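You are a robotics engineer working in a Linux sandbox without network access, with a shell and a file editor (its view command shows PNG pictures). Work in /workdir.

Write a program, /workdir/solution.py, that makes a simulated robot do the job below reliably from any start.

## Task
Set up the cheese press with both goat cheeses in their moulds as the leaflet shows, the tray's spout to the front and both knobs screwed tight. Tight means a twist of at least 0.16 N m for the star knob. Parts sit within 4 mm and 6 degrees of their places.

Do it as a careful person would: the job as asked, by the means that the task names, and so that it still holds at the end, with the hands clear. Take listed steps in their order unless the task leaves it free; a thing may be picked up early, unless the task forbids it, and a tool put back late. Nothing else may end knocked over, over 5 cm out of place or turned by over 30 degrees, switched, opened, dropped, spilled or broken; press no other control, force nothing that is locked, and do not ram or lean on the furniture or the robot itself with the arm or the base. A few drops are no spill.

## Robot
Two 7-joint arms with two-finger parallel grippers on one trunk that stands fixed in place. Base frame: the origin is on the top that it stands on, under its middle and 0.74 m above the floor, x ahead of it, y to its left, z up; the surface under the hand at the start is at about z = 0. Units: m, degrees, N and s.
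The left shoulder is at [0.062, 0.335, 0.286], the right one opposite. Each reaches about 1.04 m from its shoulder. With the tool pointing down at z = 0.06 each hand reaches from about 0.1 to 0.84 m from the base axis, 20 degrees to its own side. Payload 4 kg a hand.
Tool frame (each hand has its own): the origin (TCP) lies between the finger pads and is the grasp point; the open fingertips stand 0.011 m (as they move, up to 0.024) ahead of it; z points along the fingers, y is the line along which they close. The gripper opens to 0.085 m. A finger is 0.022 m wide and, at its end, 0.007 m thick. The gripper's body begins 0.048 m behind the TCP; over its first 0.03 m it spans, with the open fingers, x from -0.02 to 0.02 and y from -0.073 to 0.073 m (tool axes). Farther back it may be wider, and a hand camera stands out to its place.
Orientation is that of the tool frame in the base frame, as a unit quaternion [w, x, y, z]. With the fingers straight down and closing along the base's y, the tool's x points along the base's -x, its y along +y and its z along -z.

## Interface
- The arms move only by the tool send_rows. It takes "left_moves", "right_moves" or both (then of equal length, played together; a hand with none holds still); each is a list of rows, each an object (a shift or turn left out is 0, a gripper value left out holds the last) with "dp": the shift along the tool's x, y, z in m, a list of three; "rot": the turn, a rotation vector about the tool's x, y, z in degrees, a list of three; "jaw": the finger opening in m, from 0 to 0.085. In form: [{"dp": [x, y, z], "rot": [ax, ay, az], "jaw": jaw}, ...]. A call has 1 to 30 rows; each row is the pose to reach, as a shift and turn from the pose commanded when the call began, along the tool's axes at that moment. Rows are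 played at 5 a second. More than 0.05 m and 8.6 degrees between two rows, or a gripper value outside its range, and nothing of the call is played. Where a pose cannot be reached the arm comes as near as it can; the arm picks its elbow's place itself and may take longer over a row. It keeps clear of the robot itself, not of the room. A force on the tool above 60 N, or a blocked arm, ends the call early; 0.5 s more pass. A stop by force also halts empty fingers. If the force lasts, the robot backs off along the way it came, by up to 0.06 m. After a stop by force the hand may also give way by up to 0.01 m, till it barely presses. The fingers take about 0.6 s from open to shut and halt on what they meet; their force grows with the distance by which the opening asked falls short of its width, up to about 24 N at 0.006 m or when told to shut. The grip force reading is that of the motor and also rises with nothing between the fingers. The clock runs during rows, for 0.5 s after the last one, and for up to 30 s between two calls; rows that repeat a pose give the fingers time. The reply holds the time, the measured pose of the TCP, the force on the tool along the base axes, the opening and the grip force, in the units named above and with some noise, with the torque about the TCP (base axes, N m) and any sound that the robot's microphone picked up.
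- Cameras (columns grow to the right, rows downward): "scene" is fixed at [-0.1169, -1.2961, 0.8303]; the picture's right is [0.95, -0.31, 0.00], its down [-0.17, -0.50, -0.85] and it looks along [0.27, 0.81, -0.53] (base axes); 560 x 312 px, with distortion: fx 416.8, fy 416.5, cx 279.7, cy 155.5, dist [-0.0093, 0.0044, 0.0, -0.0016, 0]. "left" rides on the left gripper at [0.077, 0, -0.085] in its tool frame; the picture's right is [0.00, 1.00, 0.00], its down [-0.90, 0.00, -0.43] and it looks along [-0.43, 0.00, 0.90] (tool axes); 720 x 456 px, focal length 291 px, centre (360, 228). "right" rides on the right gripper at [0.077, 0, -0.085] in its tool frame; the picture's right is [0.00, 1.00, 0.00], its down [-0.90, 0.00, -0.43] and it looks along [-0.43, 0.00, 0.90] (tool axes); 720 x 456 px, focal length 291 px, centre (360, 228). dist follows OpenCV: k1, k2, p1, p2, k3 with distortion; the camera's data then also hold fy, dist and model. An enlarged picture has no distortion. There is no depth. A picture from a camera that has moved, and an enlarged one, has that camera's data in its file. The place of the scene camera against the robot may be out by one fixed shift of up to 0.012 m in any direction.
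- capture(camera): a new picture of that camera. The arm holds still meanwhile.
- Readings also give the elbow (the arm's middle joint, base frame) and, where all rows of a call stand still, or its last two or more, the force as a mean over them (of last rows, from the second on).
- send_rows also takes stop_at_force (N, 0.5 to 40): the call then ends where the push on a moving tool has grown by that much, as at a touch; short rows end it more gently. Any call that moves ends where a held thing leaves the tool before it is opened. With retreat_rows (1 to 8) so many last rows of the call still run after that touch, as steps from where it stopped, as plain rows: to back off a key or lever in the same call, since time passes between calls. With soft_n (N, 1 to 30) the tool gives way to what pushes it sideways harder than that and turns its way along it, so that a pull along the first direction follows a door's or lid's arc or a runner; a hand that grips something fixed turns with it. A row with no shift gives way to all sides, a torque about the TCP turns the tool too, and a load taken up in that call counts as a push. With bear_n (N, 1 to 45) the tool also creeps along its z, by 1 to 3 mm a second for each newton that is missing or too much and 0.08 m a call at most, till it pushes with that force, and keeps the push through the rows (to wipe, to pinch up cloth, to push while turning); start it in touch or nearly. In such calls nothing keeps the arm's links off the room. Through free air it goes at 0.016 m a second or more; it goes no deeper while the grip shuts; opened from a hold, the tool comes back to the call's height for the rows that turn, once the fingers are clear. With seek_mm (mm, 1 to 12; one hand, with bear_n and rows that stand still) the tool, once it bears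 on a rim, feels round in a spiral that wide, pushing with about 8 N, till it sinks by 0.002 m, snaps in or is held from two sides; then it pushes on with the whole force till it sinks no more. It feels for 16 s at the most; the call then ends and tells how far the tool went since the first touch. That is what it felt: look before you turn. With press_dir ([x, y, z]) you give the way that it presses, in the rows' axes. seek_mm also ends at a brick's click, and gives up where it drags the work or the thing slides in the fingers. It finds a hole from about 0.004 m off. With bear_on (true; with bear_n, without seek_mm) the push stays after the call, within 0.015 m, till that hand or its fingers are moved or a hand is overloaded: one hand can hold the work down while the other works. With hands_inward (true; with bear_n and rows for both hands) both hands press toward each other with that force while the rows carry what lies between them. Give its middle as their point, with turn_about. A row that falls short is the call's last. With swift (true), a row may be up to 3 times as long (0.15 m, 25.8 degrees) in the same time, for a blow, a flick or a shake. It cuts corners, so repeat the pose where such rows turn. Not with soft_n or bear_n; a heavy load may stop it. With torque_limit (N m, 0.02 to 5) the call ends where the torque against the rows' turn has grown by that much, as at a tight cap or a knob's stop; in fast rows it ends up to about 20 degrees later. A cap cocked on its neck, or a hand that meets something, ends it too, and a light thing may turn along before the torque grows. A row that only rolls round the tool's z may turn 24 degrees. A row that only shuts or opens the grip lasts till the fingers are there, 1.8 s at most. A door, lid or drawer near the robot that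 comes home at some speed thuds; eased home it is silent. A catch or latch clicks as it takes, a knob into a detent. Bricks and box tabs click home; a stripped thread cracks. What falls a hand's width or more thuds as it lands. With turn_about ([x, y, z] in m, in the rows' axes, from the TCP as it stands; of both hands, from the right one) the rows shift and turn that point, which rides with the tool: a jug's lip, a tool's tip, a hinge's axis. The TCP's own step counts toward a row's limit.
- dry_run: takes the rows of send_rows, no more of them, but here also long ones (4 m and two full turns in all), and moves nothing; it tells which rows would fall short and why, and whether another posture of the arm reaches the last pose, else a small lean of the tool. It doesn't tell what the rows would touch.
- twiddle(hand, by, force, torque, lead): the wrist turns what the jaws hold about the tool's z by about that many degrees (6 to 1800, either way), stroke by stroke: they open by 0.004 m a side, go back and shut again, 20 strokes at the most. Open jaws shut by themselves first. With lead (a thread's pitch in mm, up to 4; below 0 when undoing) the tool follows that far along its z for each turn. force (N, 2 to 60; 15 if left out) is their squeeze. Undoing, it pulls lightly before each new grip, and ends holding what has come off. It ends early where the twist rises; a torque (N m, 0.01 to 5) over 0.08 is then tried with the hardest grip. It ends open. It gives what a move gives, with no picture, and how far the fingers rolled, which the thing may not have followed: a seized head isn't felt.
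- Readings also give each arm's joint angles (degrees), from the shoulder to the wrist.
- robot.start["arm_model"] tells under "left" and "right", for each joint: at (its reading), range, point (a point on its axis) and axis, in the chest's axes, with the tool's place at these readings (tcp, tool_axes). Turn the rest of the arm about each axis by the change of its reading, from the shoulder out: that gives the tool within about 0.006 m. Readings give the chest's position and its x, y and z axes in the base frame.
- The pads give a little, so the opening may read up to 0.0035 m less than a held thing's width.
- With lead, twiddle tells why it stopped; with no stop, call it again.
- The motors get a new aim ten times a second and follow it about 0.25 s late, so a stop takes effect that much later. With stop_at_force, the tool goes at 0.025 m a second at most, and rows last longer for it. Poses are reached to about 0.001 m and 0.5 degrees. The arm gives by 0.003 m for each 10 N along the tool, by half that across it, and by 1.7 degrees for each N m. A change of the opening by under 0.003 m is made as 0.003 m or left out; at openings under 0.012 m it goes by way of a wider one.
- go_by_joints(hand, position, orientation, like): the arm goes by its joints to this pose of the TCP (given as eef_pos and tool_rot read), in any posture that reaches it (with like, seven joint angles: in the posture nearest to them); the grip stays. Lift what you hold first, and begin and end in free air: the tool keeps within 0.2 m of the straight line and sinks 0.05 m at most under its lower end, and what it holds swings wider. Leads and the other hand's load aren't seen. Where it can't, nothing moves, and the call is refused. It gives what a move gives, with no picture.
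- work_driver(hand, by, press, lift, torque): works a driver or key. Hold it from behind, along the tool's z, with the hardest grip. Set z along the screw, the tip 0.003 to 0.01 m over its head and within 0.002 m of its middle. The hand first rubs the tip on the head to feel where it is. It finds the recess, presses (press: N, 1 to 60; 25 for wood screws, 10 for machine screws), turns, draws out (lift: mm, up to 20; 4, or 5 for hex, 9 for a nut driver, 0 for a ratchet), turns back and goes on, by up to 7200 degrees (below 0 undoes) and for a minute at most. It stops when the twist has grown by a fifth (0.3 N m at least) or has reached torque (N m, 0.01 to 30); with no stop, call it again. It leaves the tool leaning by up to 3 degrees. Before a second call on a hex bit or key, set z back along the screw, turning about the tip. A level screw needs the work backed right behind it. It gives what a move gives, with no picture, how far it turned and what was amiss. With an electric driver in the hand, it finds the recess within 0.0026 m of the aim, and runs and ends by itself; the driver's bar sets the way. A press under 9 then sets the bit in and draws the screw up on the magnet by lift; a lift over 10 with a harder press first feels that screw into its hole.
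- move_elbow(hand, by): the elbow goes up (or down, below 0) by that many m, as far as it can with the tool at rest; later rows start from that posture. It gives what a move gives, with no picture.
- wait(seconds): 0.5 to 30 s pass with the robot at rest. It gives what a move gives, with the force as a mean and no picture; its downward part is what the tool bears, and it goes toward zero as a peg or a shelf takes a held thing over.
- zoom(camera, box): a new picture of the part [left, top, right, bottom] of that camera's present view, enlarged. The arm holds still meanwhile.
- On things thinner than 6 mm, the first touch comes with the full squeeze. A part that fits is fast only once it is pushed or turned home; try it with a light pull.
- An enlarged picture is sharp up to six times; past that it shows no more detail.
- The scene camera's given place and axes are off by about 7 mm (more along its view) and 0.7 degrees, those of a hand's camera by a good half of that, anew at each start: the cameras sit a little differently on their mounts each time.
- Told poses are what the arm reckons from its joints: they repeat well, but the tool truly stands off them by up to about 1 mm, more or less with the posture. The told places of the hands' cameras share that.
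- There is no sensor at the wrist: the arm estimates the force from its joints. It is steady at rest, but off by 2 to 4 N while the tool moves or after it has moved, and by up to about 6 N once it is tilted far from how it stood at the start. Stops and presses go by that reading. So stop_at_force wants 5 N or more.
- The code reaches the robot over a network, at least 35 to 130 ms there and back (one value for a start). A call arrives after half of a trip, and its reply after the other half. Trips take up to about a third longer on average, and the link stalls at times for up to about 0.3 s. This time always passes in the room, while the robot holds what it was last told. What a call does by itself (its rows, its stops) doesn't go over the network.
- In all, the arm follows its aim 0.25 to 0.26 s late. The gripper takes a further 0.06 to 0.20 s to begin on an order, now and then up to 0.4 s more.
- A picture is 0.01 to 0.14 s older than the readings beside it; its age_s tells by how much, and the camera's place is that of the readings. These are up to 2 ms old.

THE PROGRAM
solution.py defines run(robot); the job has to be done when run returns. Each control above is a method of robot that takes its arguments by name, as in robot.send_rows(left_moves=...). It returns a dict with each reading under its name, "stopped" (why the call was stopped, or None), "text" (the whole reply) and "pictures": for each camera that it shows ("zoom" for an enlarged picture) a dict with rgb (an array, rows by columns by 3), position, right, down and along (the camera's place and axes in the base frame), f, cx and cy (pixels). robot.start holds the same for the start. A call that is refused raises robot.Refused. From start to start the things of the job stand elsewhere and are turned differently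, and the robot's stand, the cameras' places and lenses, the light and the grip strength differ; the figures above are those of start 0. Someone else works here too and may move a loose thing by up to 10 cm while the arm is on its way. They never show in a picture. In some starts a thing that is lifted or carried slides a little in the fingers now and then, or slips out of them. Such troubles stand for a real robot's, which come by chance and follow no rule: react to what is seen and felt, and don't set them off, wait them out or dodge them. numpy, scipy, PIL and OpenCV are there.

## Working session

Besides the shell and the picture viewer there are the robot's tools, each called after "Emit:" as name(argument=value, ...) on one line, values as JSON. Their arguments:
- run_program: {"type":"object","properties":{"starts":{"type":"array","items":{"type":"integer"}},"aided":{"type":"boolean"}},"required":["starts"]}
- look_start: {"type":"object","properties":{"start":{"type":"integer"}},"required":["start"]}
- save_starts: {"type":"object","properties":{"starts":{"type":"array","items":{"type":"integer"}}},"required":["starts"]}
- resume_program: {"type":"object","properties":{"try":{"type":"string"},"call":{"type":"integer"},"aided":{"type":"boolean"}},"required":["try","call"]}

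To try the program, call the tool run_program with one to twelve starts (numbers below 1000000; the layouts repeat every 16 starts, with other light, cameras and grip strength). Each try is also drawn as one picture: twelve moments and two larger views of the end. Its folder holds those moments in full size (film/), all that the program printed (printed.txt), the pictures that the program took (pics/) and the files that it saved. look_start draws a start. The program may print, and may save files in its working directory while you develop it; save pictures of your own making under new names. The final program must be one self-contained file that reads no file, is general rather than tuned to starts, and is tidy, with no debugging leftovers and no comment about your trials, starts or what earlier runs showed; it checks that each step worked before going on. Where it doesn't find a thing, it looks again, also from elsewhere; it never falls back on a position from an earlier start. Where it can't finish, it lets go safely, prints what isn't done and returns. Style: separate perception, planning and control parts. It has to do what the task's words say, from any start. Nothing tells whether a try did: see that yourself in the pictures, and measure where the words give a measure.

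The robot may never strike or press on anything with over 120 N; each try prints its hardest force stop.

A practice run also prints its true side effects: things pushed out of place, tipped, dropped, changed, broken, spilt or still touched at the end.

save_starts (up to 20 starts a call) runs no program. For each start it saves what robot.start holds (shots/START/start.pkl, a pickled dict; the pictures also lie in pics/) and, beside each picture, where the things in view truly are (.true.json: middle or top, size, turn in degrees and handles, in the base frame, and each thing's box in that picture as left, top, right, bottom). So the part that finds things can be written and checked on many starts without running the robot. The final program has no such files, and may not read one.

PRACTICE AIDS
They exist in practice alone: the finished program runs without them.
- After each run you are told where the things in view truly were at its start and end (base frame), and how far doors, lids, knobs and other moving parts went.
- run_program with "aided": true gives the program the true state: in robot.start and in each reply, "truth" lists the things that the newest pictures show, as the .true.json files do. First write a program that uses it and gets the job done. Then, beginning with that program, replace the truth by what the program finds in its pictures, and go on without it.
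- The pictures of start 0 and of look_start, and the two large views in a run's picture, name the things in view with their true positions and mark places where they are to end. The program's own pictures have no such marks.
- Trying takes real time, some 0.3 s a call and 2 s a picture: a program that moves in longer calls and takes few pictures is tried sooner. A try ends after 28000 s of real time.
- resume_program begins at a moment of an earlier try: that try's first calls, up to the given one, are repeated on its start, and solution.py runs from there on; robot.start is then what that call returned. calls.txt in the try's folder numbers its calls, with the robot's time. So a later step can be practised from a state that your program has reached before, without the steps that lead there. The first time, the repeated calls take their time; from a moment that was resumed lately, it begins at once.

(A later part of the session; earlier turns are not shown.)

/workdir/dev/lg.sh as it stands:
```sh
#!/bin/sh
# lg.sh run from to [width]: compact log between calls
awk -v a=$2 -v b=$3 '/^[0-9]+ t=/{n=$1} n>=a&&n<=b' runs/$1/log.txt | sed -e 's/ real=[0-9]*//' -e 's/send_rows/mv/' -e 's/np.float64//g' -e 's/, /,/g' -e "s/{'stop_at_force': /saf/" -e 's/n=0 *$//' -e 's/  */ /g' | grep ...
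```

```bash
                return
        if pose is not None:
            scene.loose.append(thing.at(levelled(pose, pose[2, 3])))
        raise Setback(f"the {kind.name} does not sit on its seat")

    def set_down(self, arm, pose):
        """Lowers the load towards a tool pose till it bears, and lets go of it."""
        arm.move(at_height(pose, min(pose[2, 3] + 0.025, arm.pose[2, 3])))
        arm.feel_towards(raised(pose, -0.004), 5)
        thing = self.let_go(arm)
        self.scene.loose.append(thing.at(levelled(thing.pose, 0)))

    def put_aside(self, arm):
        """Stands the load on a free spot of the table, to be taken anew."""
        kind = arm.load.kind
        _, pose = self.carry_to(arm, self.planner.asides(arm, kind, inv(arm.load.pose)))
        if pose is None:
            raise Setback(f"there is no room to put the {kind.name} down")
        with suppress(Setback):
            self.check_load(arm, arm.look())
        self.set_down(arm, levelled(arm.pose @ arm.load.pose, 0) @ inv(arm.load.pose))

    def deliver(self, arm):
        kind = arm.load.kind
        index, pose = self.carry_to(arm, self.planner.seatings(arm, kind, hold_of(arm.load)))
        if pose is None or not self.insert(arm, index, pose):
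            self.put_aside(arm)
            return
        if kind is KNOB:
            arm.screw(RUN_DOWN, TORQUE)
        self.confirm(arm, self.let_go(arm), index)

    # Tightening

    def turn_knob(self, index):
        """Screws a knob a little further down. True if it has come tight."""
        scene, knob = self.scene, self.scene.fitted[KNOB, index]
        for _, arm, pose in self.planner.turnings(knob)[:6]:
            if not arm.camera.calibrated:
                self.calibrate(arm)
            above = overhead(arm.reach, raised(pose, 0.02), bulk(OPEN))
            if self.travel(arm, above, KNOB.grip.opening * MM, [[above, pose]]):
                break
        else:
            raise Setback("a knob is out of reach")
        view = arm.look()
        seen = scene.measure(view, knob, 1.5) if scene.track_press(view) else None
        if seen is None or gap(pose, knob.pose) > 0.02:
            raise Setback("a knob is not where it was")
        knob.pose = levelled(seen, seen[2, 3])
        pose = facing(knob.pose, yaw_of(pose), KNOB) @ hold_on(KNOB, 0, 0)
        self.close_on(arm, pose, 0.02, KNOB)
        tight = arm.screw(540, TORQUE)
        arm.move(above)
        return tight

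    def tighten(self):
        """Turns the knobs by turns, so that the beam stays level, till one after the other holds."""
        held = False
        for visit in range(16):
            holds = self.persist(lambda: self.turn_knob((visit + 1) % 2))
            if held and holds:
                self.tight = True
                return
            held = holds
        raise Setback("the knobs do not come tight")

    # The whole

    def recover(self):
        """After a setback: gives up a load that is lost, takes low hands up, and looks."""
        for arm in self.arms:
            lost = arm.load and not arm.grips(arm.load.kind)
            low = arm.pose[2, 3] < travel_height(arm.pose, bulk(OPEN, arm.load)) - 0.005
            if lost:
                arm.load = None
            if not arm.load and (lost or low):
                arm.set_jaw(min(arm.opening + 0.014, OPEN))
            if low:
                arm.move(arm.overhead)
            if not arm.load and (lost or low):
                self.scene.absorb(arm.look())

    def persist(self, step, attempts=4):
        """Carries out a step, and after a setback tries it again."""
        for _ in range(attempts):
            try:
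                return step()
            except Setback as setback:
                _dbg("SETBACK", setback)
                trouble = setback
                print(str(setback)[:90])
                with suppress(Setback):
                    self.recover()
        raise trouble

    def fit_one(self, kind):
        """Takes a part and sets it in; a grip that fails twice is given up for a new one."""
        carrier = next((arm for arm in self.arms if arm.load), None)
        if carrier:
            self.put_aside(carrier)
        self.take(kind)
        carrier = next(arm for arm in self.arms if arm.load)
        self.persist(lambda: carrier.load and self.deliver(carrier), 2)

    def assemble(self):
        self.persist(self.survey, 2)
        for kind in PARTS:
            self.planner.failures.clear()
            for _ in range(4 * kind.count):
                if self.scene.free_seats(kind):
                    self.persist(lambda: self.fit_one(kind))
            if self.scene.free_seats(kind):
                raise Setback(f"a {kind.name} could not be fitted")
        self.tighten()

    def clear_hands(self):
        """Puts down what is still held, and takes both hands up and away from the work."""
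        for arm in self.arms:
            with suppress(Setback):
                if arm.load:
                    self.persist(lambda: arm.load and self.put_aside(arm), 2)
            with suppress(Setback):
                while arm.load and not arm.feel_towards(raised(arm.pose, -0.1), 5):
                    pass
                if arm.load:
                    self.let_go(arm)
            with suppress(Setback):
                arm.rise_to(0.33)

    def left_undone(self):
        missing = [f"{kind.name} not fitted" for kind in PARTS for _ in self.scene.free_seats(kind)]
        return missing + ["knobs not tight"] * (not self.tight)


def run(robot):
    job = Job(robot)
    try:
        job.assemble()
    except Setback as setback:
        print(f"Not done ({setback}): {', '.join(job.left_undone())}.")
    else:
        print("The press is set up and both knobs are tight.")
    job.clear_hands()
EOF
cat >> src/35_scene.py <<'EOF'


def sits(seated, pose):
    """Whether a part that is seen at this pose counts as sitting on its seat."""
    if seated.kind is CHEESE:  # its mould guides it, and its follower presses it home
        return gap(pose, seated.pose) < 0.005
    return norm((pose - seated.pose)[:3, 3]) < 0.003 and lean_of(pose) < 4
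EOF
./build.sh
sed -i -e 's/fl=P.face_lookouts()/fl=P.base_lookouts()/' -e 's/pk=P.parking(a,legs\[1\]\[::3\])/pk=next((q for q in P.parkings(a,legs[1][::3])[:6] if P.route(P.other(a),q) or out.append("nopark")),None)/' dev/t4.py
sed -i -e 's/c,i,pose=pl\[0\]; go(a,overhead(a.reach,pose,bulk(OPEN,a.load)))/c,i,pose=pl[0]; h=overhead(a.reach,pose,bulk(OPEN,a.load)) if i is None else P.sighting(a,pose); go(a,h); out.append("~%d"%(gap(h,pose)*100)) if gap(h,pose)>.01 else 0; a.pose=overhead(a.reach,pose,bulk(OPEN,a.load))/' dev/t4.py
python3 dev/t4.py
```

```text
2076 solution.py
0 9s face193 lcal1 rcal1 ~10 tr:r2.4/t2 pl:r1.0 mo:l0.4 mo:r1.1 ch:r1.9 ch:r2.4 fo:r1.6 fo:r1.7 gap0.15 gap0.15 be:l3.0 kn:r9.6/t8>aside kn:r0.0 kn:r11.3/t16>aside kn:r0.1
1 9s face241 lcal1 rcal1 ~11 tr:l2.3/t2 pl:l0.9 mo:l0.3 mo:l1.8 ch:r2.5 ch:l3.2 fo:l1.6 gap0.20 z0.29 fo:l10.8/t8>aside gap0.20 gap0.20 fo:l3.1 gap0.18 gap0.18 be:r2.9 kn:l0.3 kn:l0.3
2 10s face302 lcal1 rcal1 ~11 tr:r1.9/t2 pl:r1.9 mo:l0.2 mo:r2.3 ch:r2.0 ch:r3.7 fo:r1.6 fo:r1.6 gap0.12 gap0.12 be:l3.7 kn:r0.2 kn:l2.1
3 9s face213 lcal1 rcal1 ~10 tr:l1.9/t2 pl:r0.9 mo:l0.1 mo:l0.2 ch:r1.7 ch:r1.9 fo:r1.6 fo:r1.7 gap0.18 gap0.18 be:l2.1 kn:r0.2 kn:r0.2
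4 9s face247 lcal0 rcal1 ~10 tr:r2.2/t2 pl:r1.7 mo:r1.3 gap0.18 gap0.18 mo:r2.1 ch:r1.8 ch:r1.9 fo:r1.6 fo:r1.7 be:r0.2 kn:r0.1 gap0.10 gap0.10 kn:l13.5/t8>aside kn:r0.4
5 8s face197 lcal1 rcal1 ~11 tr:r2.2/t2 pl:l0.9 mo:l0.2 mo:r1.8 ch:r1.9 ch:r1.9 fo:r1.6 fo:r1.7 be:l1.9 kn:r0.1 kn:l2.0
6 9s face285 lcal1 rcal1 ~10 tr:l2.0/t2 pl:l0.8 mo:l0.2 mo:l0.2 ch:l3.0 gap0.17 gap0.17 ch:l3.8 fo:l1.6 fo:l2.7 be:l1.1 kn:l0.2 kn:r0.9
7 8s face156 lcal1 rcal1 ~15 tr:l2.7/t2 ~11 pl:l2.3 mo:r0.4 ~11 mo:l2.8 ch:r1.8 ch:r3.4 fo:r1.7 fo:r3.0 be:r0.2 kn:r1.7 kn:r11.7/t16>aside kn:r1.3
8 10s face286 lcal1 rcal1 ~11 tr:l2.6/t2 pl:l0.8 mo:l0.2 mo:l0.3 gap0.20 gap0.20 ch:l3.5 gap0.17 gap0.17 ch:l3.8 fo:l1.6 gap0.20 gap0.20 fo:l3.4 gap0.11 gap0.11 be:r5.5 kn:r0.2 kn:r0.2
9 9s face203 lcal1 rcal1 ~15 tr:r2.3/t2 pl:l0.8 mo:l0.2 mo:l0.2 ch:r1.8 ch:r1.9 fo:r1.6 gap0.14 gap0.14 fo:l4.2 be:l1.3 kn:r0.2 kn:r0.2
10 8s face234 lcal0 rcal1 ~11 tr:r3.1/t2 pl:r2.1 mo:r0.5 mo:r1.3 ch:r1.9 ch:r1.9 fo:r1.6 fo:r2.9 be:r0.3 kn:r0.2 ~7 kn:l2.9
11 10s face294 lcal1 rcal1 ~11 tr:l2.2/t2 pl:l1.0 mo:l0.2 mo:l0.2 ch:l3.2 ch:l3.3 fo:r1.6 fo:l1.8 gap0.17 gap0.17 be:r2.4 kn:r0.2 kn:l0.6
12 10s face231 lcal1 rcal1 ~10 tr:l2.0/t2 pl:r2.2 mo:l0.1 mo:l0.2 ch:r1.8 ch:r1.9 fo:r1.6 fo:r1.7 gap0.13 gap0.13 be:l3.6 kn:r0.2 kn:r0.2
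13 9s face174 lcal0 rcal1 ~10 tr:r2.2/t2 pl:r1.5 mo:r0.2 gap0.19 gap0.19 mo:r2.0 ch:r1.9 ch:r1.9 fo:r1.6 gap0.15 gap0.15 fo:l10.5>aside fo:r1.7 be:r0.3 kn:r0.4 kn:r2.0
14 10s face155 lcal1 rcal1 ~10 tr:l1.9/t2 pl:l0.8 mo:l0.3 mo:r1.4 ch:r1.9 ch:r1.9 fo:r1.6 fo:r11.1/t16>aside fo:r1.5 gap0.11 gap0.13 be:l3.0 kn:r0.1 kn:l9.7>aside kn:r0.4
15 10s face210 lcal1 rcal1 ~16 tr:l1.9/t2 pl:l1.1 mo:l0.2 gap0.18 gap0.18 mo:r2.0 ch:r1.9 ch:r1.9 fo:r1.6 fo:r10.4/t8>aside fo:r1.5 be:l1.9 kn:r0.1 kn:r0.2
```

```bash
cd /workdir && (python3 -m pyflakes solution.py 2>&1 || true) | head; grep -n "\.rise(\|face_lookouts\|\.parking(" src/*.py
```

```text
python3.13: No module named pyflakes
```

Emit:
run_program(starts=[0,1,3,4,7,8,10,13])

```text
start 0: the program ran to its end; ended at 548 s after 379 calls; force stops 0; side effects: none; picture: runs/016_start0/film.png
truly, at the start (base frame, m): press base middle [0.321, -0.188, 0.076], turned 87.0 degrees; whey tray middle [0.406, 0.039, 0.009], turned -100.0 degrees; drain plate middle [0.495, -0.209, 0.014], turned -12.0 degrees; cheese mould middle [0.209, 0.083, 0.028], turned 110.0 degrees; fresh goat cheese middle [0.186, -0.569, 0.027], turned -97.0 degrees; wooden follower middle [0.384, -0.409, 0.022], turned 27.0 degrees; cheese mould middle [0.289, 0.177, 0.028], turned -61.0 degrees; fresh goat cheese middle [0.3, -0.602, 0.027], turned -97.0 degrees; wooden follower middle [0.506, -0.45, 0.022], turned 32.0 degrees; press beam middle [0.127, -0.19, 0.009], turned -144.0 degrees; star knob middle [0.286, -0.401, 0.009], turned 161.0 degrees; star knob middle [0.202, -0.454, 0.009], turned -115.0 degrees; leaflet middle [0.612, 0.147, 0.133], turned -87.0 degrees
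truly, at the end (base frame, m): press base middle [0.321, -0.188, 0.076], turned 87.0 degrees; whey tray middle [0.49, -0.608, 0.009], turned 135.0 degrees; drain plate middle [0.495, -0.209, 0.014], turned -12.0 degrees; cheese mould middle [0.209, 0.083, 0.028], turned 110.0 degrees; fresh goat cheese middle [0.186, -0.569, 0.027], turned -97.0 degrees; wooden follower middle [0.384, -0.409, 0.022], turned 27.0 degrees; cheese mould middle [0.289, 0.177, 0.028], turned -61.0 degrees; fresh goat cheese middle [0.3, -0.602, 0.027], turned -97.0 degrees; wooden follower middle [0.506, -0.45, 0.022], turned 32.0 degrees; press beam middle [0.127, -0.19, 0.009], turned -144.0 degrees; star knob middle [0.286, -0.401, 0.009], turned 161.0 degrees; star knob middle [0.202, -0.454, 0.009], turned -115.0 degrees; small cheese board middle [0.255, -0.597, 0.005], turned -97.0 degrees
the press is not in view
the press is not in view
the press is not in view
the press is not in view
the press is not in view
the press is not in view
the press is not in view
the press is not in view
the press is not in view
the right arm was stopped: stopped in row 6 (right hand): the held thing left the tool; th
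the press is not in view
the press is not in view
the press is not in view
the press is not in view
the press is not in view
the press is not in view
the right arm was stopped: stopped in row 5 (right hand): the held thing left the tool; th
the press is not in view
the press is not in view
the press is not in view
the press is not in view
the press is not in view
the press is not in view
the press is not in view
the press is not in view
the press is not in view
the press is not in view
the press is not in view
the press is not in view
Not done (the press is not in view): tray not fitted, drain plate not fitted, mould not fitted, mould not fitted, cheese not fitted, cheese not fitted, follower not fitted, follower not fitted, beam not fitted, knob not fitted, knob not fitted, knobs not tight.

start 1: the program ran to its end; ended at 226 s after 152 calls; force stops 0; side effects: none; picture: runs/016_start1/film.png
truly, at the start (base frame, m): press base middle [0.361, 0.196, 0.076], turned -132.0 degrees; whey tray middle [0.586, 0.309, 0.009], turned 107.0 degrees; drain plate middle [0.456, 0.509, 0.014], turned -58.0 degrees; cheese mould middle [0.642, 0.538, 0.028], turned -128.0 degrees; fresh goat cheese middle [0.195, -0.101, 0.027], turned -70.0 degrees; wooden follower middle [0.083, 0.049, 0.022], turned -18.0 degrees; cheese mould middle [0.772, 0.365, 0.028], turned -124.0 degrees; fresh goat cheese middle [0.247, -0.181, 0.027], turned -136.0 degrees; wooden follower middle [0.509, 0.039, 0.022], turned 178.0 degrees; press beam middle [0.253, 0.34, 0.009], turned -171.0 degrees; star knob middle [0.251, 0.01, 0.009], turned 140.0 degrees; star knob middle [0.165, 0.012, 0.009], turned 60.0 degrees; small cheese board middle [0.215, -0.149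, 0.005], turned -136.0 degrees
truly, at the end (base frame, m): press base middle [0.361, 0.196, 0.076], turned -132.0 degrees; whey tray middle [0.601, 0.357, 0.009], turned 180.0 degrees; drain plate middle [0.456, 0.509, 0.014], turned -58.0 degrees; cheese mould middle [0.642, 0.538, 0.028], turned -128.0 degrees; fresh goat cheese middle [0.195, -0.101, 0.027], turned -70.0 degrees; wooden follower middle [0.083, 0.049, 0.022], turned -18.0 degrees; cheese mould middle [0.772, 0.365, 0.028], turned -124.0 degrees; fresh goat cheese middle [0.247, -0.181, 0.027], turned -136.0 degrees; wooden follower middle [0.509, 0.039, 0.022], turned 178.0 degrees; press beam middle [0.253, 0.34, 0.009], turned -171.0 degrees; star knob middle [0.251, 0.01, 0.009], turned 140.0 degrees; star knob middle [0.165, 0.012, 0.009], turned 60.0 degrees; leaflet middle [0.826, 0.192, 0.133], turned -139.0 degrees; small cheese board middle [0.215, -0.149, 0.005], turned -136.0 degrees
the press is not in view
the press is not in view
the press is not in view
the press is not in view
the press is not in view
the press is not in view
the press is not in view
the press is not in view
the press is not in view
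the press is not in view
the press is not in view
the press is not in view
Not done (the press is not in view): tray not fitted, drain plate not fitted, mould not fitted, mould not fitted, cheese not fitted, cheese not fitted, follower not fitted, follower not fitted, beam not fitted, knob not fitted, knob not fitted, knobs not tight.

start 3: the program ran to its end; ended at 286 s after 167 calls; force stops 0; side effects: none; picture: runs/016_start3/film.png
truly, at the start (base frame, m): press base middle [0.409, -0.125, 0.076], turned -93.0 degrees; whey tray middle [0.448, 0.111, 0.009], turned -83.0 degrees; drain plate middle [0.189, -0.046, 0.014], turned -22.0 degrees; cheese mould middle [0.312, 0.103, 0.028], turned -124.0 degrees; fresh goat cheese middle [0.274, -0.543, 0.027], turned -98.0 degrees; wooden follower middle [0.537, -0.122, 0.022], turned 63.0 degrees; cheese mould middle [0.319, 0.212, 0.028], turned -97.0 degrees; fresh goat cheese middle [0.363, -0.555, 0.027], turned -98.0 degrees; wooden follower middle [0.602, -0.361, 0.022], turned 134.0 degrees; press beam middle [0.224, -0.257, 0.009], turned 110.0 degrees; star knob middle [0.453, -0.297, 0.009], turned -59.0 degrees; star knob middle [0.465, -0.43, 0.009], turned -125.0 degrees; leaflet middle [0.684, 0.16, 0.133], turned -81.0 degrees; small cheese board middle [0.318, -0.549, 0.005], turned -98.0 degrees
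truly, at the end (base frame, m): press base middle [0.409, -0.125, 0.076], turned -93.0 degrees; whey tray middle [0.419, 0.324, 0.009], turned 0.0 degrees; drain plate middle [0.189, -0.046, 0.014], turned -22.0 degrees; cheese mould middle [0.312, 0.103, 0.028], turned -124.0 degrees; fresh goat cheese middle [0.274, -0.543, 0.027], turned -98.0 degrees; wooden follower middle [0.537, -0.122, 0.022], turned 63.0 degrees; cheese mould middle [0.319, 0.212, 0.028], turned -97.0 degrees; fresh goat cheese middle [0.363, -0.555, 0.027], turned -98.0 degrees; wooden follower middle [0.602, -0.361, 0.022], turned 134.0 degrees; press beam middle [0.224, -0.257, 0.009], turned 110.0 degrees; star knob middle [0.453, -0.297, 0.009], turned -59.0 degrees; star knob middle [0.465, -0.43, 0.009], turned -125.0 degrees; leaflet middle [0.684, 0.16, 0.133], turned -81.0 degrees; small cheese board middle [0.318, -0.549, 0.005], turned -98.0 degrees
the press is not in view
the press is not in view
the press is not in view
the press is not in view
the press is not in view
the press is not in view
the press is not in view
the press is not in view
the press is not in view
the press is not in view
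the press is not in view
the press is not in view
Not done (the press is not in view): tray not fitted, drain plate not fitted, mould not fitted, mould not fitted, cheese not fitted, cheese not fitted, follower not fitted, follower not fitted, beam not fitted, knob not fitted, knob not fitted, knobs not tight.

start 4: the program ran to its end; ended at 255 s after 158 calls; force stops 0; side effects: none; picture: runs/016_start4/film.png
truly, at the start (base frame, m): press base middle [0.502, -0.291, 0.076], turned 177.0 degrees; whey tray middle [0.444, 0.082, 0.009], turned -78.0 degrees; cheese mould middle [0.231, 0.261, 0.028], turned -150.0 degrees; fresh goat cheese middle [0.291, -0.489, 0.027], turned -149.0 degrees; wooden follower middle [0.442, -0.575, 0.022], turned 0.0 degrees; cheese mould middle [0.441, 0.255, 0.028], turned 75.0 degrees; fresh goat cheese middle [0.395, -0.485, 0.027], turned -90.0 degrees; wooden follower middle [0.414, -0.051, 0.022], turned 95.0 degrees; press beam middle [0.245, -0.108, 0.009], turned 103.0 degrees; star knob middle [0.413, -0.176, 0.009], turned -92.0 degrees; star knob middle [0.155, -0.321, 0.009], turned 62.0 degrees; leaflet middle [0.632, 0.174, 0.133], turned -90.0 degrees; small cheese board middle [0.35, -0.485, 0.005], turned -90.0 degrees
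truly, at the end (base frame, m): press base middle [0.502, -0.291, 0.076], turned 177.0 degrees; whey tray middle [0.629, -0.484, 0.009], turned 180.0 degrees; drain plate middle [0.193, 0.093, 0.014], turned -106.0 degrees; cheese mould middle [0.231, 0.261, 0.028], turned -150.0 degrees; fresh goat cheese middle [0.291, -0.489, 0.027], turned -149.0 degrees; wooden follower middle [0.442, -0.575, 0.022], turned 0.0 degrees; cheese mould middle [0.441, 0.255, 0.028], turned 75.0 degrees; fresh goat cheese middle [0.395, -0.485, 0.027], turned -90.0 degrees; wooden follower middle [0.414, -0.051, 0.022], turned 95.0 degrees; press beam middle [0.245, -0.108, 0.009], turned 103.0 degrees; star knob middle [0.413, -0.176, 0.009], turned -92.0 degrees; star knob middle [0.155, -0.321, 0.009], turned 62.0 degrees; small cheese board middle [0.35, -0.485, 0.005], turned -90.0 degrees
the press is not in view
the press is not in view
the press is not in view
the press is not in view
the press is not in view
the press is not in view
the press is not in view
the press is not in view
the press is not in view
the press is not in view
the press is not in view
the press is not in view
Not done (the press is not in view): tray not fitted, drain plate not fitted, mould not fitted, mould not fitted, cheese not fitted, cheese not fitted, follower not fitted, follower not fitted, beam not fitted, knob not fitted, knob not fitted, knobs not tight.

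start 7: the program ran to its end; ended at 259 s after 159 calls; force stops 0; side effects: none; picture: runs/016_start7/film.png
truly, at the start (base frame, m): press base middle [0.235, -0.158, 0.076], turned -110.0 degrees; whey tray middle [0.405, 0.05, 0.009], turned -89.0 degrees; drain plate middle [0.174, 0.077, 0.014], turned 96.0 degrees; cheese mould middle [0.28, 0.209, 0.028], turned 109.0 degrees; fresh goat cheese middle [0.369, -0.566, 0.027], turned -111.0 degrees; wooden follower middle [0.501, -0.321, 0.022], turned -159.0 degrees; cheese mould middle [0.294, 0.096, 0.028], turned -9.0 degrees; fresh goat cheese middle [0.453, -0.598, 0.027], turned -111.0 degrees; wooden follower middle [0.448, -0.412, 0.022], turned -166.0 degrees; press beam middle [0.415, -0.223, 0.009], turned 87.0 degrees; star knob middle [0.306, -0.363, 0.009], turned -29.0 degrees; star knob middle [0.22, -0.405, 0.009], turned -103.0 degrees; leaflet middle [0.6, 0.183, 0.133], turned -93.0 degrees; small cheese board middle [0.411, -0.582, 0.005], turned -111.0 degrees
truly, at the end (base frame, m): press base middle [0.235, -0.158, 0.076], turned -110.0 degrees; whey tray middle [0.391, 0.323, 0.009], turned 0.0 degrees; drain plate middle [0.174, 0.077, 0.014], turned 96.0 degrees; cheese mould middle [0.28, 0.209, 0.028], turned 109.0 degrees; fresh goat cheese middle [0.369, -0.566, 0.027], turned -111.0 degrees; wooden follower middle [0.501, -0.321, 0.022], turned -159.0 degrees; cheese mould middle [0.294, 0.096, 0.028], turned -9.0 degrees; fresh goat cheese middle [0.453, -0.598, 0.027], turned -111.0 degrees; wooden follower middle [0.448, -0.412, 0.022], turned -166.0 degrees; press beam middle [0.415, -0.223, 0.009], turned 87.0 degrees; star knob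 middle [0.306, -0.363, 0.009], turned -29.0 degrees; star knob middle [0.22, -0.405, 0.009], turned -103.0 degrees; leaflet middle [0.6, 0.183, 0.133], turned -93.0 degrees
the press is not in view
the press is not in view
the press is not in view
the press is not in view
the press is not in view
the press is not in view
the press is not in view
the press is not in view
the press is not in view
the press is not in view
the press is not in view
the press is not in view
Not done (the press is not in view): tray not fitted, drain plate not fitted, mould not fitted, mould not fitted, cheese not fitted, cheese not fitted, follower not fitted, follower not fitted, beam not fitted, knob not fitted, knob not fitted, knobs not tight.

start 8: the program ran to its end; ended at 240 s after 152 calls; force stops 0; side effects: none; picture: runs/016_start8/film.png
truly, at the start (base frame, m): press base middle [0.386, 0.076, 0.076], turned -44.0 degrees; whey tray middle [0.579, 0.178, 0.009], turned -135.0 degrees; drain plate middle [0.426, 0.28, 0.014], turned -50.0 degrees; cheese mould middle [0.602, 0.447, 0.028], turned -126.0 degrees; fresh goat cheese middle [0.159, -0.198, 0.027], turned -121.0 degrees; wooden follower middle [0.444, -0.113, 0.022], turned -156.0 degrees; cheese mould middle [0.558, 0.307, 0.028], turned 51.0 degrees; fresh goat cheese middle [0.236, -0.244, 0.027], turned -121.0 degrees; wooden follower middle [-0.02, -0.152, 0.022], turned -153.0 degrees; press beam middle [0.167, 0.273, 0.009], turned 63.0 degrees; star knob middle [0.257, -0.054, 0.009], turned 111.0 degrees; star knob middle [0.213, 0.0, 0.009], turned 7.0 degrees; leaflet middle [0.736, 0.063, 0.133], turned -141.0 degrees; small cheese board middle [0.197, -0.221,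 0.005], turned -121.0 degrees
truly, at the end (base frame, m): press base middle [0.386, 0.076, 0.076], turned -44.0 degrees; whey tray middle [0.379, -0.242, 0.009], turned -45.0 degrees; drain plate middle [0.426, 0.28, 0.014], turned -50.0 degrees; cheese mould middle [0.602, 0.447, 0.028], turned -126.0 degrees; fresh goat cheese middle [0.159, -0.198, 0.027], turned -121.0 degrees; wooden follower middle [0.444, -0.113, 0.022], turned -156.0 degrees; cheese mould middle [0.558, 0.307, 0.028], turned 51.0 degrees; fresh goat cheese middle [0.236, -0.244, 0.027], turned -121.0 degrees; wooden follower middle [-0.02, -0.152, 0.022], turned -153.0 degrees; press beam middle [0.167, 0.273, 0.009], turned 63.0 degrees; star knob middle [0.257, -0.054, 0.009], turned 111.0 degrees; star knob middle [0.213, 0.0, 0.009], turned 7.0 degrees; small cheese board middle [0.197, -0.221, 0.005], turned -121.0 degrees
the press is not in view
the press is not in view
the press is not in view
the press is not in view
the press is not in view
the press is not in view
the press is not in view
the press is not in view
the press is not in view
the press is not in view
the press is not in view
the press is not in view
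Not done (the press is not in view): tray not fitted, drain plate not fitted, mould not fitted, mould not fitted, cheese not fitted, cheese not fitted, follower not fitted, follower not fitted, beam not fitted, knob not fitted, knob not fitted, knobs not tight.

start 10: the program ran to its end; ended at 164 s after 123 calls; force stops 0; side effects: none; picture: runs/016_start10/film.png
truly, at the start (base frame, m): press base middle [0.571, -0.203, 0.076], turned 179.0 degrees; whey tray middle [0.494, -0.008, 0.009], turned 76.0 degrees; drain plate middle [0.225, 0.171, 0.014], turned 119.0 degrees; cheese mould middle [0.343, 0.201, 0.028], turned -80.0 degrees; fresh goat cheese middle [0.308, -0.546, 0.027], turned 29.0 degrees; wooden follower middle [0.31, -0.369, 0.022], turned -164.0 degrees; cheese mould middle [0.457, 0.247, 0.028], turned -36.0 degrees; fresh goat cheese middle [0.38, -0.593, 0.027], turned -112.0 degrees; wooden follower middle [0.569, -0.374, 0.022], turned -159.0 degrees; press beam middle [0.251, -0.042, 0.009], turned -26.0 degrees; star knob middle [0.272, -0.241, 0.009], turned 42.0 degrees; star knob middle [0.406, -0.375, 0.009], turned -104.0 degrees; leaflet middle [0.697, 0.161, 0.133], turned -86.0 degrees
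truly, at the end (base frame, m): press base middle [0.571, -0.203, 0.076], turned 179.0 degrees; whey tray middle [0.493, 0.061, 0.009], turned 45.0 degrees; drain plate middle [0.225, 0.171, 0.014], turned 119.0 degrees; cheese mould middle [0.343, 0.201, 0.028], turned -80.0 degrees; fresh goat cheese middle [0.308, -0.546, 0.027], turned 29.0 degrees; wooden follower middle [0.31, -0.369, 0.022], turned -164.0 degrees; cheese mould middle [0.457, 0.247, 0.028], turned -36.0 degrees; fresh goat cheese middle [0.38, -0.593, 0.027], turned -112.0 degrees; wooden follower middle [0.569, -0.374, 0.022], turned -159.0 degrees; press beam middle [0.251, -0.042, 0.009], turned -26.0 degrees; star knob middle [0.272, -0.241, 0.009], turned 42.0 degrees; star knob middle [0.406, -0.375, 0.009], turned -104.0 degrees; leaflet middle [0.697, 0.161, 0.133], turned -86.0 degrees
Not done (a tray could not be fitted): tray not fitted, drain plate not fitted, mould not fitted, mould not fitted, cheese not fitted, cheese not fitted, follower not fitted, follower not fitted, beam not fitted, knob not fitted, knob not fitted, knobs not tight.

start 13: the program ran to its end; ended at 237 s after 144 calls; force stops 0; side effects: none; picture: runs/016_start13/film.png
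truly, at the start (base frame, m): press base middle [0.555, -0.217, 0.076], turned -71.0 degrees; whey tray middle [0.453, 0.047, 0.009], turned 50.0 degrees; drain plate middle [0.18, 0.082, 0.014], turned -91.0 degrees; cheese mould middle [0.217, 0.226, 0.028], turned -85.0 degrees; wooden follower middle [0.155, -0.212, 0.022], turned 70.0 degrees; cheese mould middle [0.435, 0.194, 0.028], turned -91.0 degrees; fresh goat cheese middle [0.308, -0.538, 0.027], turned -58.0 degrees; wooden follower middle [0.492, -0.423, 0.022], turned 108.0 degrees; press beam middle [0.262, -0.125, 0.009], turned 78.0 degrees; star knob middle [0.343, -0.308, 0.009], turned 41.0 degrees; star knob middle [0.296, -0.395, 0.009], turned 36.0 degrees; leaflet middle [0.688, 0.174, 0.133], turned -82.0 degrees; small cheese board middle [0.27, -0.562, 0.005], turned -58.0 degrees
truly, at the end (base frame, m): press base middle [0.555, -0.217, 0.076], turned -71.0 degrees; whey tray middle [0.691, -0.488, 0.009], turned 0.0 degrees; drain plate middle [0.18, 0.082, 0.014], turned -91.0 degrees; cheese mould middle [0.217, 0.226, 0.028], turned -85.0 degrees; fresh goat cheese middle [0.232, -0.587, 0.027], turned -58.0 degrees; wooden follower middle [0.155, -0.212, 0.022], turned 70.0 degrees; cheese mould middle [0.435, 0.194, 0.028], turned -91.0 degrees; fresh goat cheese middle [0.308, -0.538, 0.027], turned -58.0 degrees; wooden follower middle [0.492, -0.423, 0.022], turned 108.0 degrees; press beam middle [0.262, -0.125, 0.009], turned 78.0 degrees; star knob middle [0.343, -0.308, 0.009], turned 41.0 degrees; star knob middle [0.296, -0.395, 0.009], turned 36.0 degrees
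the tray is no longer there
the press is not in view
the press is not in view
the press is not in view
the press is not in view
the press is not in view
the press is not in view
the press is not in view
the press is not in view
the press is not in view
Not done (the press is not in view): tray not fitted, drain plate not fitted, mould not fitted, mould not fitted, cheese not fitted, cheese not fitted, follower not fitted, follower not fitted, beam not fitted, knob not fitted, knob not fitted, knobs not tight.
```

```bash
cd /workdir; for s in 1 3 7; do n=$(grep -B6 "SETBACK" runs/016_start$s/log.txt | grep capture | head -1 | cut -d' ' -f1); dev/lg.sh 016_start$s $((n-5)) $((n+1)) 150; echo; done; grep "no way" runs/016_start10/log.txt | head -8; grep "fall short" runs/016_start10/log.txt | head -3 | cut -c1-400; grep -c "" runs/016_start10/log.txt
```

```text
32 t=62.7 mv l n=28 p=[261.5,250.1,195.7] F=[0.3,0.2,-1.6] T=0.22 w=0.078 g=29.3 j=[22,-3,3,133,-2,51,-66]
33 t=62.7 capture l 
 # held tray [0.72,0.72,0.72] 0.86 1.0 [0.13 0.01 0. ] [-0.13 -0.06 -0.04]
 # press 0.7 0.54 0.12 [361. 196.1 0.3] -132.03
34 t=64.8 mv l n=6 p=[344.2,177.2,195.6] F=[-0.7,0.8,-2.2] T=-0.02 w=0.078 g=29.1 j=[26,11,0,118,-2,52,-74]
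35 t=66.8 mv l n=7 p=[343.7,177.4,63.9] F=[-0.2,-0.6,-0.9] T=0.03 w=0.078 g=28.9 j=[26,28,0,128,-2,25,-73]
36 t=66.8 capture l 
 # held tray [0.68,0.67,0.67] 0.86 1.0 [-0.05 -0.11 -0.15] [-0.08 0.19 0. ]
 # press 0.84 0.17 0.58 [361.1 195.5 0.3] -132.13
 # SETBACK the press is not in view
37 t=69.1 mv l n=7 p=[343.4,177.3,195.8] F=[0.2,0.4,-2.1] T=-0.02 w=0.078 g=29.2 j=[27,11,0,118,-2,52,-74]

48 t=111.7 mv l n=20 p=[301.6,-94.3,195.8] F=[0.0,0.6,-2.9] T=0.05 w=0.078 g=28.4 j=[64,31,6,86,-3,64,35]
49 t=111.7 capture l 
 # held tray [0.71,0.72,0.72] 0.86 1.0 [-0.12 0.08 1.52] [-0.07 -2.1 0.09]
 # press 0.69 0.57 0.12 [ 409. -125.7 0.3] -93.05
50 t=113.9 mv l n=6 p=[411.2,-100.1,196.3] F=[-0.1,0.6,-1.2] T=0.05 w=0.078 g=29.1 j=[55,39,7,71,-4,71,45]
51 t=115.9 mv l n=7 p=[410.2,-100.9,66.7] F=[0.7,-0.6,-2.2] T=0.09 w=0.078 g=29.4 j=[55,48,7,80,-5,54,46]
52 t=115.9 capture l 
 # held tray [0.68,0.68,0.68] 0.87 1.0 [-0.03 0.09 -0.06] [-0.02 0. -0. ]
 # press 0.88 0.18 0.81 [ 409.1 -125.6 0.1] -93.01
 # SETBACK the press is not in view
53 t=118.3 mv l n=7 p=[410.7,-100.1,199.9] F=[0.0,0.7,-2.1] T=0.15 w=0.078 g=29.2 j=[55,39,7,71,-3,72,44]

42 t=83.9 mv l n=19 p=[394.5,-191.1,196.2] F=[-0.7,0.0,-0.3] T=0.11 w=0.078 g=29.9 j=[54,49,-11,52,10,81,48]
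43 t=83.9 capture l 
 # held tray [0.68,0.68,0.66] 0.86 1.0 [0.15 0.24 0.04] [-0.3 0.32 -0.07]
 # press 0.75 0.54 0.13 [ 235.4 -157.8 -0.1] -110.4
44 t=86.4 mv l n=8 p=[244.4,-133.9,196.5] F=[-2.2,-0.9,0.0] T=-0.04 w=0.078 g=29.5 j=[60,33,-14,84,9,65,35]
45 t=88.4 mv l n=7 p=[244.6,-133.7,63.9] F=[-0.6,-0.2,-1.5] T=0.03 w=0.078 g=29.2 j=[63,43,-10,93,11,46,33]
46 t=88.4 capture l 
 # held tray [0.62,0.63,0.62] 0.86 1.0 [-0.02 -0.05 -0.16] [ 0.02 -0.23 -0. ]
 # press 0.82 0.18 0.57 [ 235.1 -157.7 -0.4] -110.4
 # SETBACK the press is not in view
47 t=90.7 mv l n=7 p=[245.3,-134.0,196.2] F=[-1.7,1.3,-2.4] T=-0.07 w=0.078 g=29.6 j=[61,33,-13,84,9,66,35]

   # no way right True [ 575. -206.  210.] -100
   # no way right True [261. -41. 210.] -100
   # no way right True [478. -13. 210.] -100
   # no way right True [235. 174. 210.] -100
   # no way right True [351. 195. 210.] -100
   # no way right True [484.  12. 189.] -142
14 t=36.5 real=123 dry_run r n=9  right hand would fall short: row 9 (row 9: joint 6, 7 at its end (1 is at the shoulder); short by 0.019 m and 38.0 degrees; another posture of the arm reaches the last pose)
16 t=40.7 real=130 dry_run l n=8  left hand would fall short: row 7, 8 (row 7: joint 6, 7 at its end (1 is at the shoulder); short by 0.016 m and 114.0 degrees; another posture of the arm reaches the last pose)
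17 t=40.7 real=132 dry_run l n=8  left hand would fall short: row 7, 8 (row 7: joint 6, 7 at its end (1 is at the shoulder); short by 0.017 m and 114.0 degrees; another posture of the arm reaches the last pose)
162
```

```bash
cd /workdir && grep -n -B5 -A12 "left the tool" runs/016_start0/log.txt | grep -v "every row" | sed -e 's/ real=[0-9]*//' -e 's/, /,/g' | cut -c1-210 | head -60
```

```text
217-151 t=228.0 send_rows r n=2  p=[462.4,-602.3,17.7] F=[0.2,0.3,3.0] T=-0.05 w=0.078 g=22.0 j=[-28,46,10,97,-12,40,-1]
218-152 t=229.2 send_rows r n=3  p=[461.5,-602.8,42.3] F=[0.3,1.0,-3.3] T=-0.19 w=0.078 g=21.8 j=[-28,44,10,96,-11,43,-1]
219-153 t=229.2 capture r n=0 
220-   # held tray [0.73,0.73,0.72] 0.86 1.0 [-0.2   0.05  0.19] [-0.06 -0.14 -0.07]
222:155 t=231.3 send_rows r n=25  p=[461.4,-602.8,177.0] F=[0.2,-0.1,-0.4] T=-0.24 w=0.0684 g=0.0 j=[-27,32,13,89,-8,62,-4] stopped in row 6 (right hand): the held thing left the tool; the commanded pose is now
223-156 t=232.8 send_rows r n=4  p=[461.5,-602.9,131.6] F=[-0.2,0.4,-0.2] T=-0.08 w=0.0684 g=0.0 j=[-27,35,12,92,-9,55,-3]
224:   # SETBACK the right arm was stopped: stopped in row 6 (right hand): the held thing left the tool; the commanded pose is now the measured one
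225-157 t=234.0 send_rows r n=2  p=[461.7,-602.8,131.6] F=[-0.3,0.6,-0.1] T=-0.07 w=0.0823 g=0.0 j=[-27,35,12,92,-9,55,-3]
226-158 t=235.4 send_rows r n=4  p=[461.8,-602.5,189.5] F=[1.1,-0.5,-1.5] T=-0.06 w=0.0823 g=0.1 j=[-26,31,13,88,-8,64,-4]
227-159 t=235.4 capture r n=0 
228-   # press 0.9 0.04 1.5 [ 321.2 -189.6   -0.1] 87.23
229-   # scene [('leaf',603,152,-88,0.63),('pres',321,-189,87,0.67),('drai',500,-203,168,0.65),('chee',300,-603,0,0.73),('foll',384,-410,0,0.84),('foll',506,-450,0,0.78),('chee',186,-570,0,0.77),('knob',286,-40
231-161 t=238.2 send_rows r n=5  p=[450.0,-591.3,189.1] F=[0.7,-1.0,-0.7] T=-0.05 w=0.0852 g=0.0 j=[-25,29,14,91,-8,62,-11]
232-162 t=238.2 capture r n=0 
233-   # press 0.95 0.08 0.91 [ 320.6 -190.    -0.2] 87.17
234-   # scene [('leaf',603,152,-88,0.63),('pres',321,-189,87,0.67),('drai',500,-203,168,0.65),('foll',384,-410,0,0.84),('foll',506,-450,0,0.81),('chee',186,-570,0,0.77),('knob',286,-402,42,0.82),('knob',205,-4
235-163 t=241.4 send_rows r n=7  p=[448.7,-591.8,42.1] F=[1.0,-0.2,0.0] T=-0.17 w=0.0852 g=0.1 j=[-27,42,12,100,-12,40,-8]
236-164 t=241.4 capture r n=0 
--
339-234 t=341.8 send_rows r n=2  p=[460.6,-602.9,17.2] F=[0.6,0.5,0.3] T=-0.06 w=0.078 g=21.8 j=[-21,48,23,97,-26,42,12]
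340-235 t=343.0 send_rows r n=3  p=[460.4,-603.1,42.3] F=[0.8,-0.7,-2.8] T=-0.08 w=0.078 g=21.5 j=[-20,45,24,97,-25,45,10]
341-236 t=343.0 capture r n=0 
342-   # held tray [0.74,0.74,0.73] 0.8 1.0 [0.21 0.12 0.19] [-0.03 -0.09 -0.08]
344:238 t=344.8 send_rows r n=25  p=[461.0,-602.5,132.8] F=[0.3,1.0,1.2] T=-0.23 w=0.0684 g=0.0 j=[-18,36,27,93,-20,57,6] stopped in row 5 (right hand): the held thing left the tool; the commanded pose is now t
345-239 t=346.2 send_rows r n=4  p=[460.5,-603.3,80.1] F=[1.1,0.7,0.5] T=-0.17 w=0.0684 g=0.1 j=[-19,41,25,96,-22,50,8]
346:   # SETBACK the right arm was stopped: stopped in row 5 (right hand): the held thing left the tool; the commanded pose is now the measured one
347-240 t=347.6 send_rows r n=2  p=[460.3,-603.1,79.9] F=[0.7,1.0,0.5] T=-0.18 w=0.0823 g=0.1 j=[-19,41,25,96,-22,50,8]
348-241 t=349.2 send_rows r n=5  p=[460.0,-603.3,190.0] F=[1.1,-0.4,-1.4] T=-0.25 w=0.0823 g=0.0 j=[-17,32,28,88,-17,65,4]
349-242 t=349.2 capture r n=0 
350-   # press 0.91 0.04 1.5 [ 321.1 -189.9   -0.3] 87.21
351-   # scene [('leaf',603,152,-88,0.63),('pres',321,-189,87,0.67),('drai',500,-203,168,0.65),('foll',384,-410,0,0.84),('foll',507,-450,0,0.82),('chee',186,-570,0,0.77),('knob',286,-402,42,0.82),('knob',205,-4
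353-244 t=352.0 send_rows r n=4  p=[462.4,-602.9,188.6] F=[0.8,-0.5,-0.7] T=-0.21 w=0.0852 g=0.0 j=[-17,33,28,88,-16,65,2]
354-245 t=352.0 capture r n=0 
355-   # press 0.9 0.04 1.16 [ 320.9 -189.7   -0.2] 87.15
356-   # scene [('leaf',603,152,-88,0.63),('pres',321,-189,87,0.67),('drai',500,-203,168,0.65),('foll',384,-410,0,0.84),('foll',506,-450,0,0.82),('chee',186,-570,0,0.77),('knob',286,-402,42,0.82),('knob',205,-4
357-246 t=354.7 send_rows r n=7  p=[460.6,-602.8,42.3] F=[0.6,0.8,1.6] T=0.04 w=0.0852 g=0.1 j=[-20,45,24,96,-24,46,9]
358-247 t=354.7 capture r n=0 
```

```bash
cd /workdir && dev/lg.sh 016_start10 1 62 175 | grep -v "# scene\|capture\|# press" | head -70
```

```text
1 t=10.1 move_elbow r n=0 {'by': 0.3} p=[488.7,-237.0,300.1] F=[1.4,-0.5,0.0] T=-0.06 w=0.0853 g=0.0 j=[0,20,-17,85,6,76,162] right hand out of reach,approached as far as the 
3 t=13.7 mv r n=15 p=[560.7,-330.5,359.8] F=[1.3,-0.8,-1.4] T=0.04 w=0.0853 g=0.1 j=[-1,26,-2,62,1,91,119]
6 t=22.2 mv r n=17 p=[270.9,-484.1,359.9] F=[0.0,-0.5,-1.6] T=0.11 w=0.0853 g=0.1 j=[-16,-8,17,104,2,84,58]
9 t=28.1 mv l n=10 p=[212.8,120.2,359.8] F=[1.9,0.3,-0.5] T=-0.06 w=0.0853 g=0.1 j=[4,-9,-40,102,-6,84,130]
12 t=36.5 mv r n=21 p=[660.7,-431.0,210.4] F=[0.7,0.2,-0.5] T=0.16 w=0.0853 g=0.0 j=[-1,46,21,56,-15,80,-51]
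 # labels 1 -0.01 -0.0 0.0 0.36
14 t=36.5 dry_run r n=9 right hand would fall short: row 9 (row 9: joint 6,7 at its end (1 is at the shoulder); short by 0.019 m and 38.0 degrees; another posture of the arm r
 # no way right True [ 575. -206. 210.] -100
15 t=40.7 go_by_joints l n=0 {'position': [0.213,0.1202,0.3599],'orientation': [0.002,-0.053,0.999,-0.001],'like': [54.06838884268324,-9.0,0.0,102.5,0.0,84.2,119.8581191444481
16 t=40.7 dry_run l n=8 left hand would fall short: row 7,8 (row 7: joint 6,7 at its end (1 is at the shoulder); short by 0.016 m and 114.0 degrees; another posture of the arm
17 t=40.7 dry_run l n=8 left hand would fall short: row 7,8 (row 7: joint 6,7 at its end (1 is at the shoulder); short by 0.017 m and 114.0 degrees; another posture of the arm
18 t=40.7 dry_run l n=8 left hand would fall short: row 7,8 (row 7: joint 6,7 at its end (1 is at the shoulder); short by 0.019 m and 113.0 degrees; another posture of the arm
19 t=40.7 dry_run l n=8 left hand would fall short: row 7,8 (row 7: joint 6,7 at its end (1 is at the shoulder); short by 0.019 m and 113.0 degrees; another posture of the arm
20 t=40.7 dry_run l n=8 left hand would fall short: row 6,7,8 (row 6: joint 6,7 at its end (1 is at the shoulder); short by 0.034 m and 136.0 degrees; another posture of the a
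21 t=40.7 dry_run l n=8 left hand would fall short: row 6,7,8 (row 6: joint 6,7 at its end (1 is at the shoulder); short by 0.037 m and 137.0 degrees; another posture of the a
22 t=40.7 dry_run r n=9 right hand would fall short: row 9 (row 9: the arm would meet the robot's body; short by 0.016 m and 31.0 degrees; another posture of the arm reaches t
 # no way right True [261. -41. 210.] -100
23 t=40.7 dry_run l n=8 left hand would fall short: row 7,8 (row 7: joint 6,7 at its end (1 is at the shoulder); short by 0.016 m and 114.0 degrees; another posture of the arm
24 t=40.7 dry_run l n=8 left hand would fall short: row 7,8 (row 7: joint 6,7 at its end (1 is at the shoulder); short by 0.017 m and 114.0 degrees; another posture of the arm
25 t=40.7 dry_run l n=8 left hand would fall short: row 7,8 (row 7: joint 6,7 at its end (1 is at the shoulder); short by 0.019 m and 113.0 degrees; another posture of the arm
26 t=40.7 dry_run l n=8 left hand would fall short: row 7,8 (row 7: joint 6,7 at its end (1 is at the shoulder); short by 0.019 m and 113.0 degrees; another posture of the arm
27 t=40.7 dry_run l n=8 left hand would fall short: row 6,7,8 (row 6: joint 6,7 at its end (1 is at the shoulder); short by 0.034 m and 136.0 degrees; another posture of the a
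29 t=47.9 mv l n=30 p=[320.0,329.0,420.4] F=[0.2,-1.7,-0.7] T=-0.12 w=0.0853 g=0.1 j=[16,-8,13,93,2,95,-3]
30 t=47.9 dry_run r n=9 right hand would fall short: row 9 (row 9: joint 6,7 at its end (1 is at the shoulder); short by 0.019 m and 37.0 degrees; another posture of the arm r
 # no way right True [478. -13. 210.] -100
32 t=50.6 mv l n=10 p=[258.6,497.6,420.2] F=[1.7,-2.7,-1.1] T=0.09 w=0.0853 g=0.0 j=[-1,-10,32,93,5,95,-7]
33 t=50.6 dry_run r n=9 right hand would fall short: row 9 (row 9: the arm would meet the robot's body; short by 0.023 m and 47.0 degrees; another posture of the arm reaches t
 # no way right True [235. 174. 210.] -100
35 t=52.7 mv l n=7 p=[189.9,555.0,419.8] F=[2.5,0.6,-1.4] T=0.03 w=0.0853 g=0.2 j=[-6,-12,41,94,8,96,-12]
36 t=52.7 dry_run r n=9 right hand would fall short: row 9 (row 9: joint 6,7 at its end (1 is at the shoulder); short by 0.026 m and 51.0 degrees; another posture of the arm r
 # no way right True [351. 195. 210.] -100
38 t=55.2 mv r n=9 p=[571.1,-375.0,209.9] F=[1.1,-2.3,0.8] T=0.07 w=0.0853 g=0.1 j=[13,34,30,82,-17,69,-86]
40 t=58.4 mv r n=13 p=[570.7,-274.0,300.0] F=[1.4,0.9,-2.5] T=-0.04 w=0.0853 g=0.0 j=[12,29,10,70,-5,82,-26]
42 t=60.6 mv r n=8 p=[557.2,-453.1,199.7] F=[2.3,1.7,-1.0] T=0.0 w=0.0853 g=0.0 j=[-12,32,3,82,-2,65,31]
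44 t=63.8 mv r n=13 p=[572.3,-374.3,289.8] F=[1.1,-0.9,-1.4] T=-0.13 w=0.0853 g=0.2 j=[-15,30,-17,70,9,80,93]
 # calibrated follower 4 [ 0.36 3.76 -1.74 0.49 0.37 -0.12 -0.61 -2.89 2.36 -0.13 -0.17 -0.05 -0.01 0.2 -0.02 -0.02 0.05 0.06 0.17 -0.09 0.02] 0.3190422019637459
46 t=63.8 dry_run r n=17 right hand would fall short: row 11,12 (row 11: joint 6,7 at its end (1 is at the shoulder); short by 0.023 m and 11.0 degrees; another posture of the
 # no way right True [484. 12. 189.] -142
48 t=69.9 mv r n=16 p=[470.8,-37.8,188.6] F=[0.1,-0.8,-1.9] T=0.02 w=0.0853 g=0.1 j=[26,34,-17,83,11,66,32]
50 t=72.6 mv r n=7 p=[470.7,-31.0,42.3] F=[1.7,-0.4,-0.2] T=-0.01 w=0.0853 g=0.1 j=[28,47,-14,91,15,46,28]
 # settle tray 0.78 [477.8 -6.9 0. ] 76.2 [ 0.1 -1. ]
52 t=73.7 mv r n=2 p=[472.8,-31.3,41.7] F=[-0.2,-0.7,-2.1] T=0.1 w=0.0853 g=0.0 j=[28,47,-14,91,15,45,27]
53 t=76.0 mv r n=9 saf8} p=[471.7,-32.1,17.9] F=[-0.5,-0.9,0.7] T=0.2 w=0.0853 g=0.0 j=[28,49,-13,92,16,42,27]
54 t=77.0 mv r n=2 p=[471.0,-31.5,16.9] F=[0.3,0.2,-0.1] T=0.12 w=0.0853 g=0.0 j=[28,49,-13,92,16,43,27]
55 t=77.9 mv r n=2 p=[471.9,-32.1,16.9] F=[0.6,0.6,-1.1] T=0.05 w=0.0853 g=0.0 j=[28,49,-13,91,16,43,27]
56 t=79.5 mv r n=2 p=[471.9,-32.0,16.9] F=[-0.1,0.5,0.0] T=0.05 w=0.0779 g=37.4 j=[28,49,-13,91,16,43,27]
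57 t=80.6 mv r n=3 p=[472.0,-32.1,42.3] F=[0.9,-0.9,-3.3] T=-0.05 w=0.0779 g=37.4 j=[28,47,-14,91,15,46,27]
 # held tray [0.71,0.71,0.72] 0.78 1.0 [-0.41 0.35 0.56] [ 0.09 0.35 -0.06]
60 t=84.7 mv r n=15 p=[460.5,52.8,194.9] F=[1.0,0.3,-2.9] T=0.05 w=0.0779 g=37.8 j=[39,40,-8,70,5,73,-2]
 # held tray [0.75,0.75,0.71] 0.78 1.0 [0.06 0.07 0.12] [-0.31 -0.02 -0.13]
62 t=87.1 mv r n=8 p=[460.9,52.4,43.2] F=[0.1,-0.5,-2.0] T=0.15 w=0.0779 g=37.9 j=[40,51,-7,80,7,52,-4]
```

```bash
cd /workdir && dev/lg.sh 016_start10 63 123 215 | grep  "dry_run\|no way\|settle\|# scene" | sed -e 's/F=.*j=/j=/' | head -30
```

```text
 # scene [('leaf',718,151,-86,0.59),('pres',569,-205,178,0.79),('moul',473,251,0,0.75),('moul',343,200,0,0.78),('foll',568,-375,0,0.71),('beam',251,-43,154,0.91),('chee',376,-590,0,0.71),('knob',405,-375,17,0.79),('
 # settle tray 0.79 [479.4 71.7 0. ] 45.8 [-0.2 -0.5]
 # scene [('leaf',718,151,-86,0.59),('pres',569,-205,178,0.79),('moul',473,251,0,0.75),('moul',343,200,0,0.8),('foll',568,-375,0,0.71),('beam',251,-43,154,0.91),('chee',376,-590,0,0.71),('knob',405,-375,17,0.79),('c
 # settle tray 0.78 [480.2 69.3 0. ] 44.7 [-0.4 -0.8]
 # scene [('leaf',718,151,-86,0.59),('pres',569,-205,178,0.79),('moul',473,251,0,0.75),('moul',343,200,0,0.79),('foll',568,-375,0,0.71),('beam',251,-43,154,0.91),('chee',376,-590,0,0.71),('knob',405,-375,17,0.79),('
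 # settle tray 0.78 [479.7 70.4 0. ] 44.9 [-0.2 -0.5]
```

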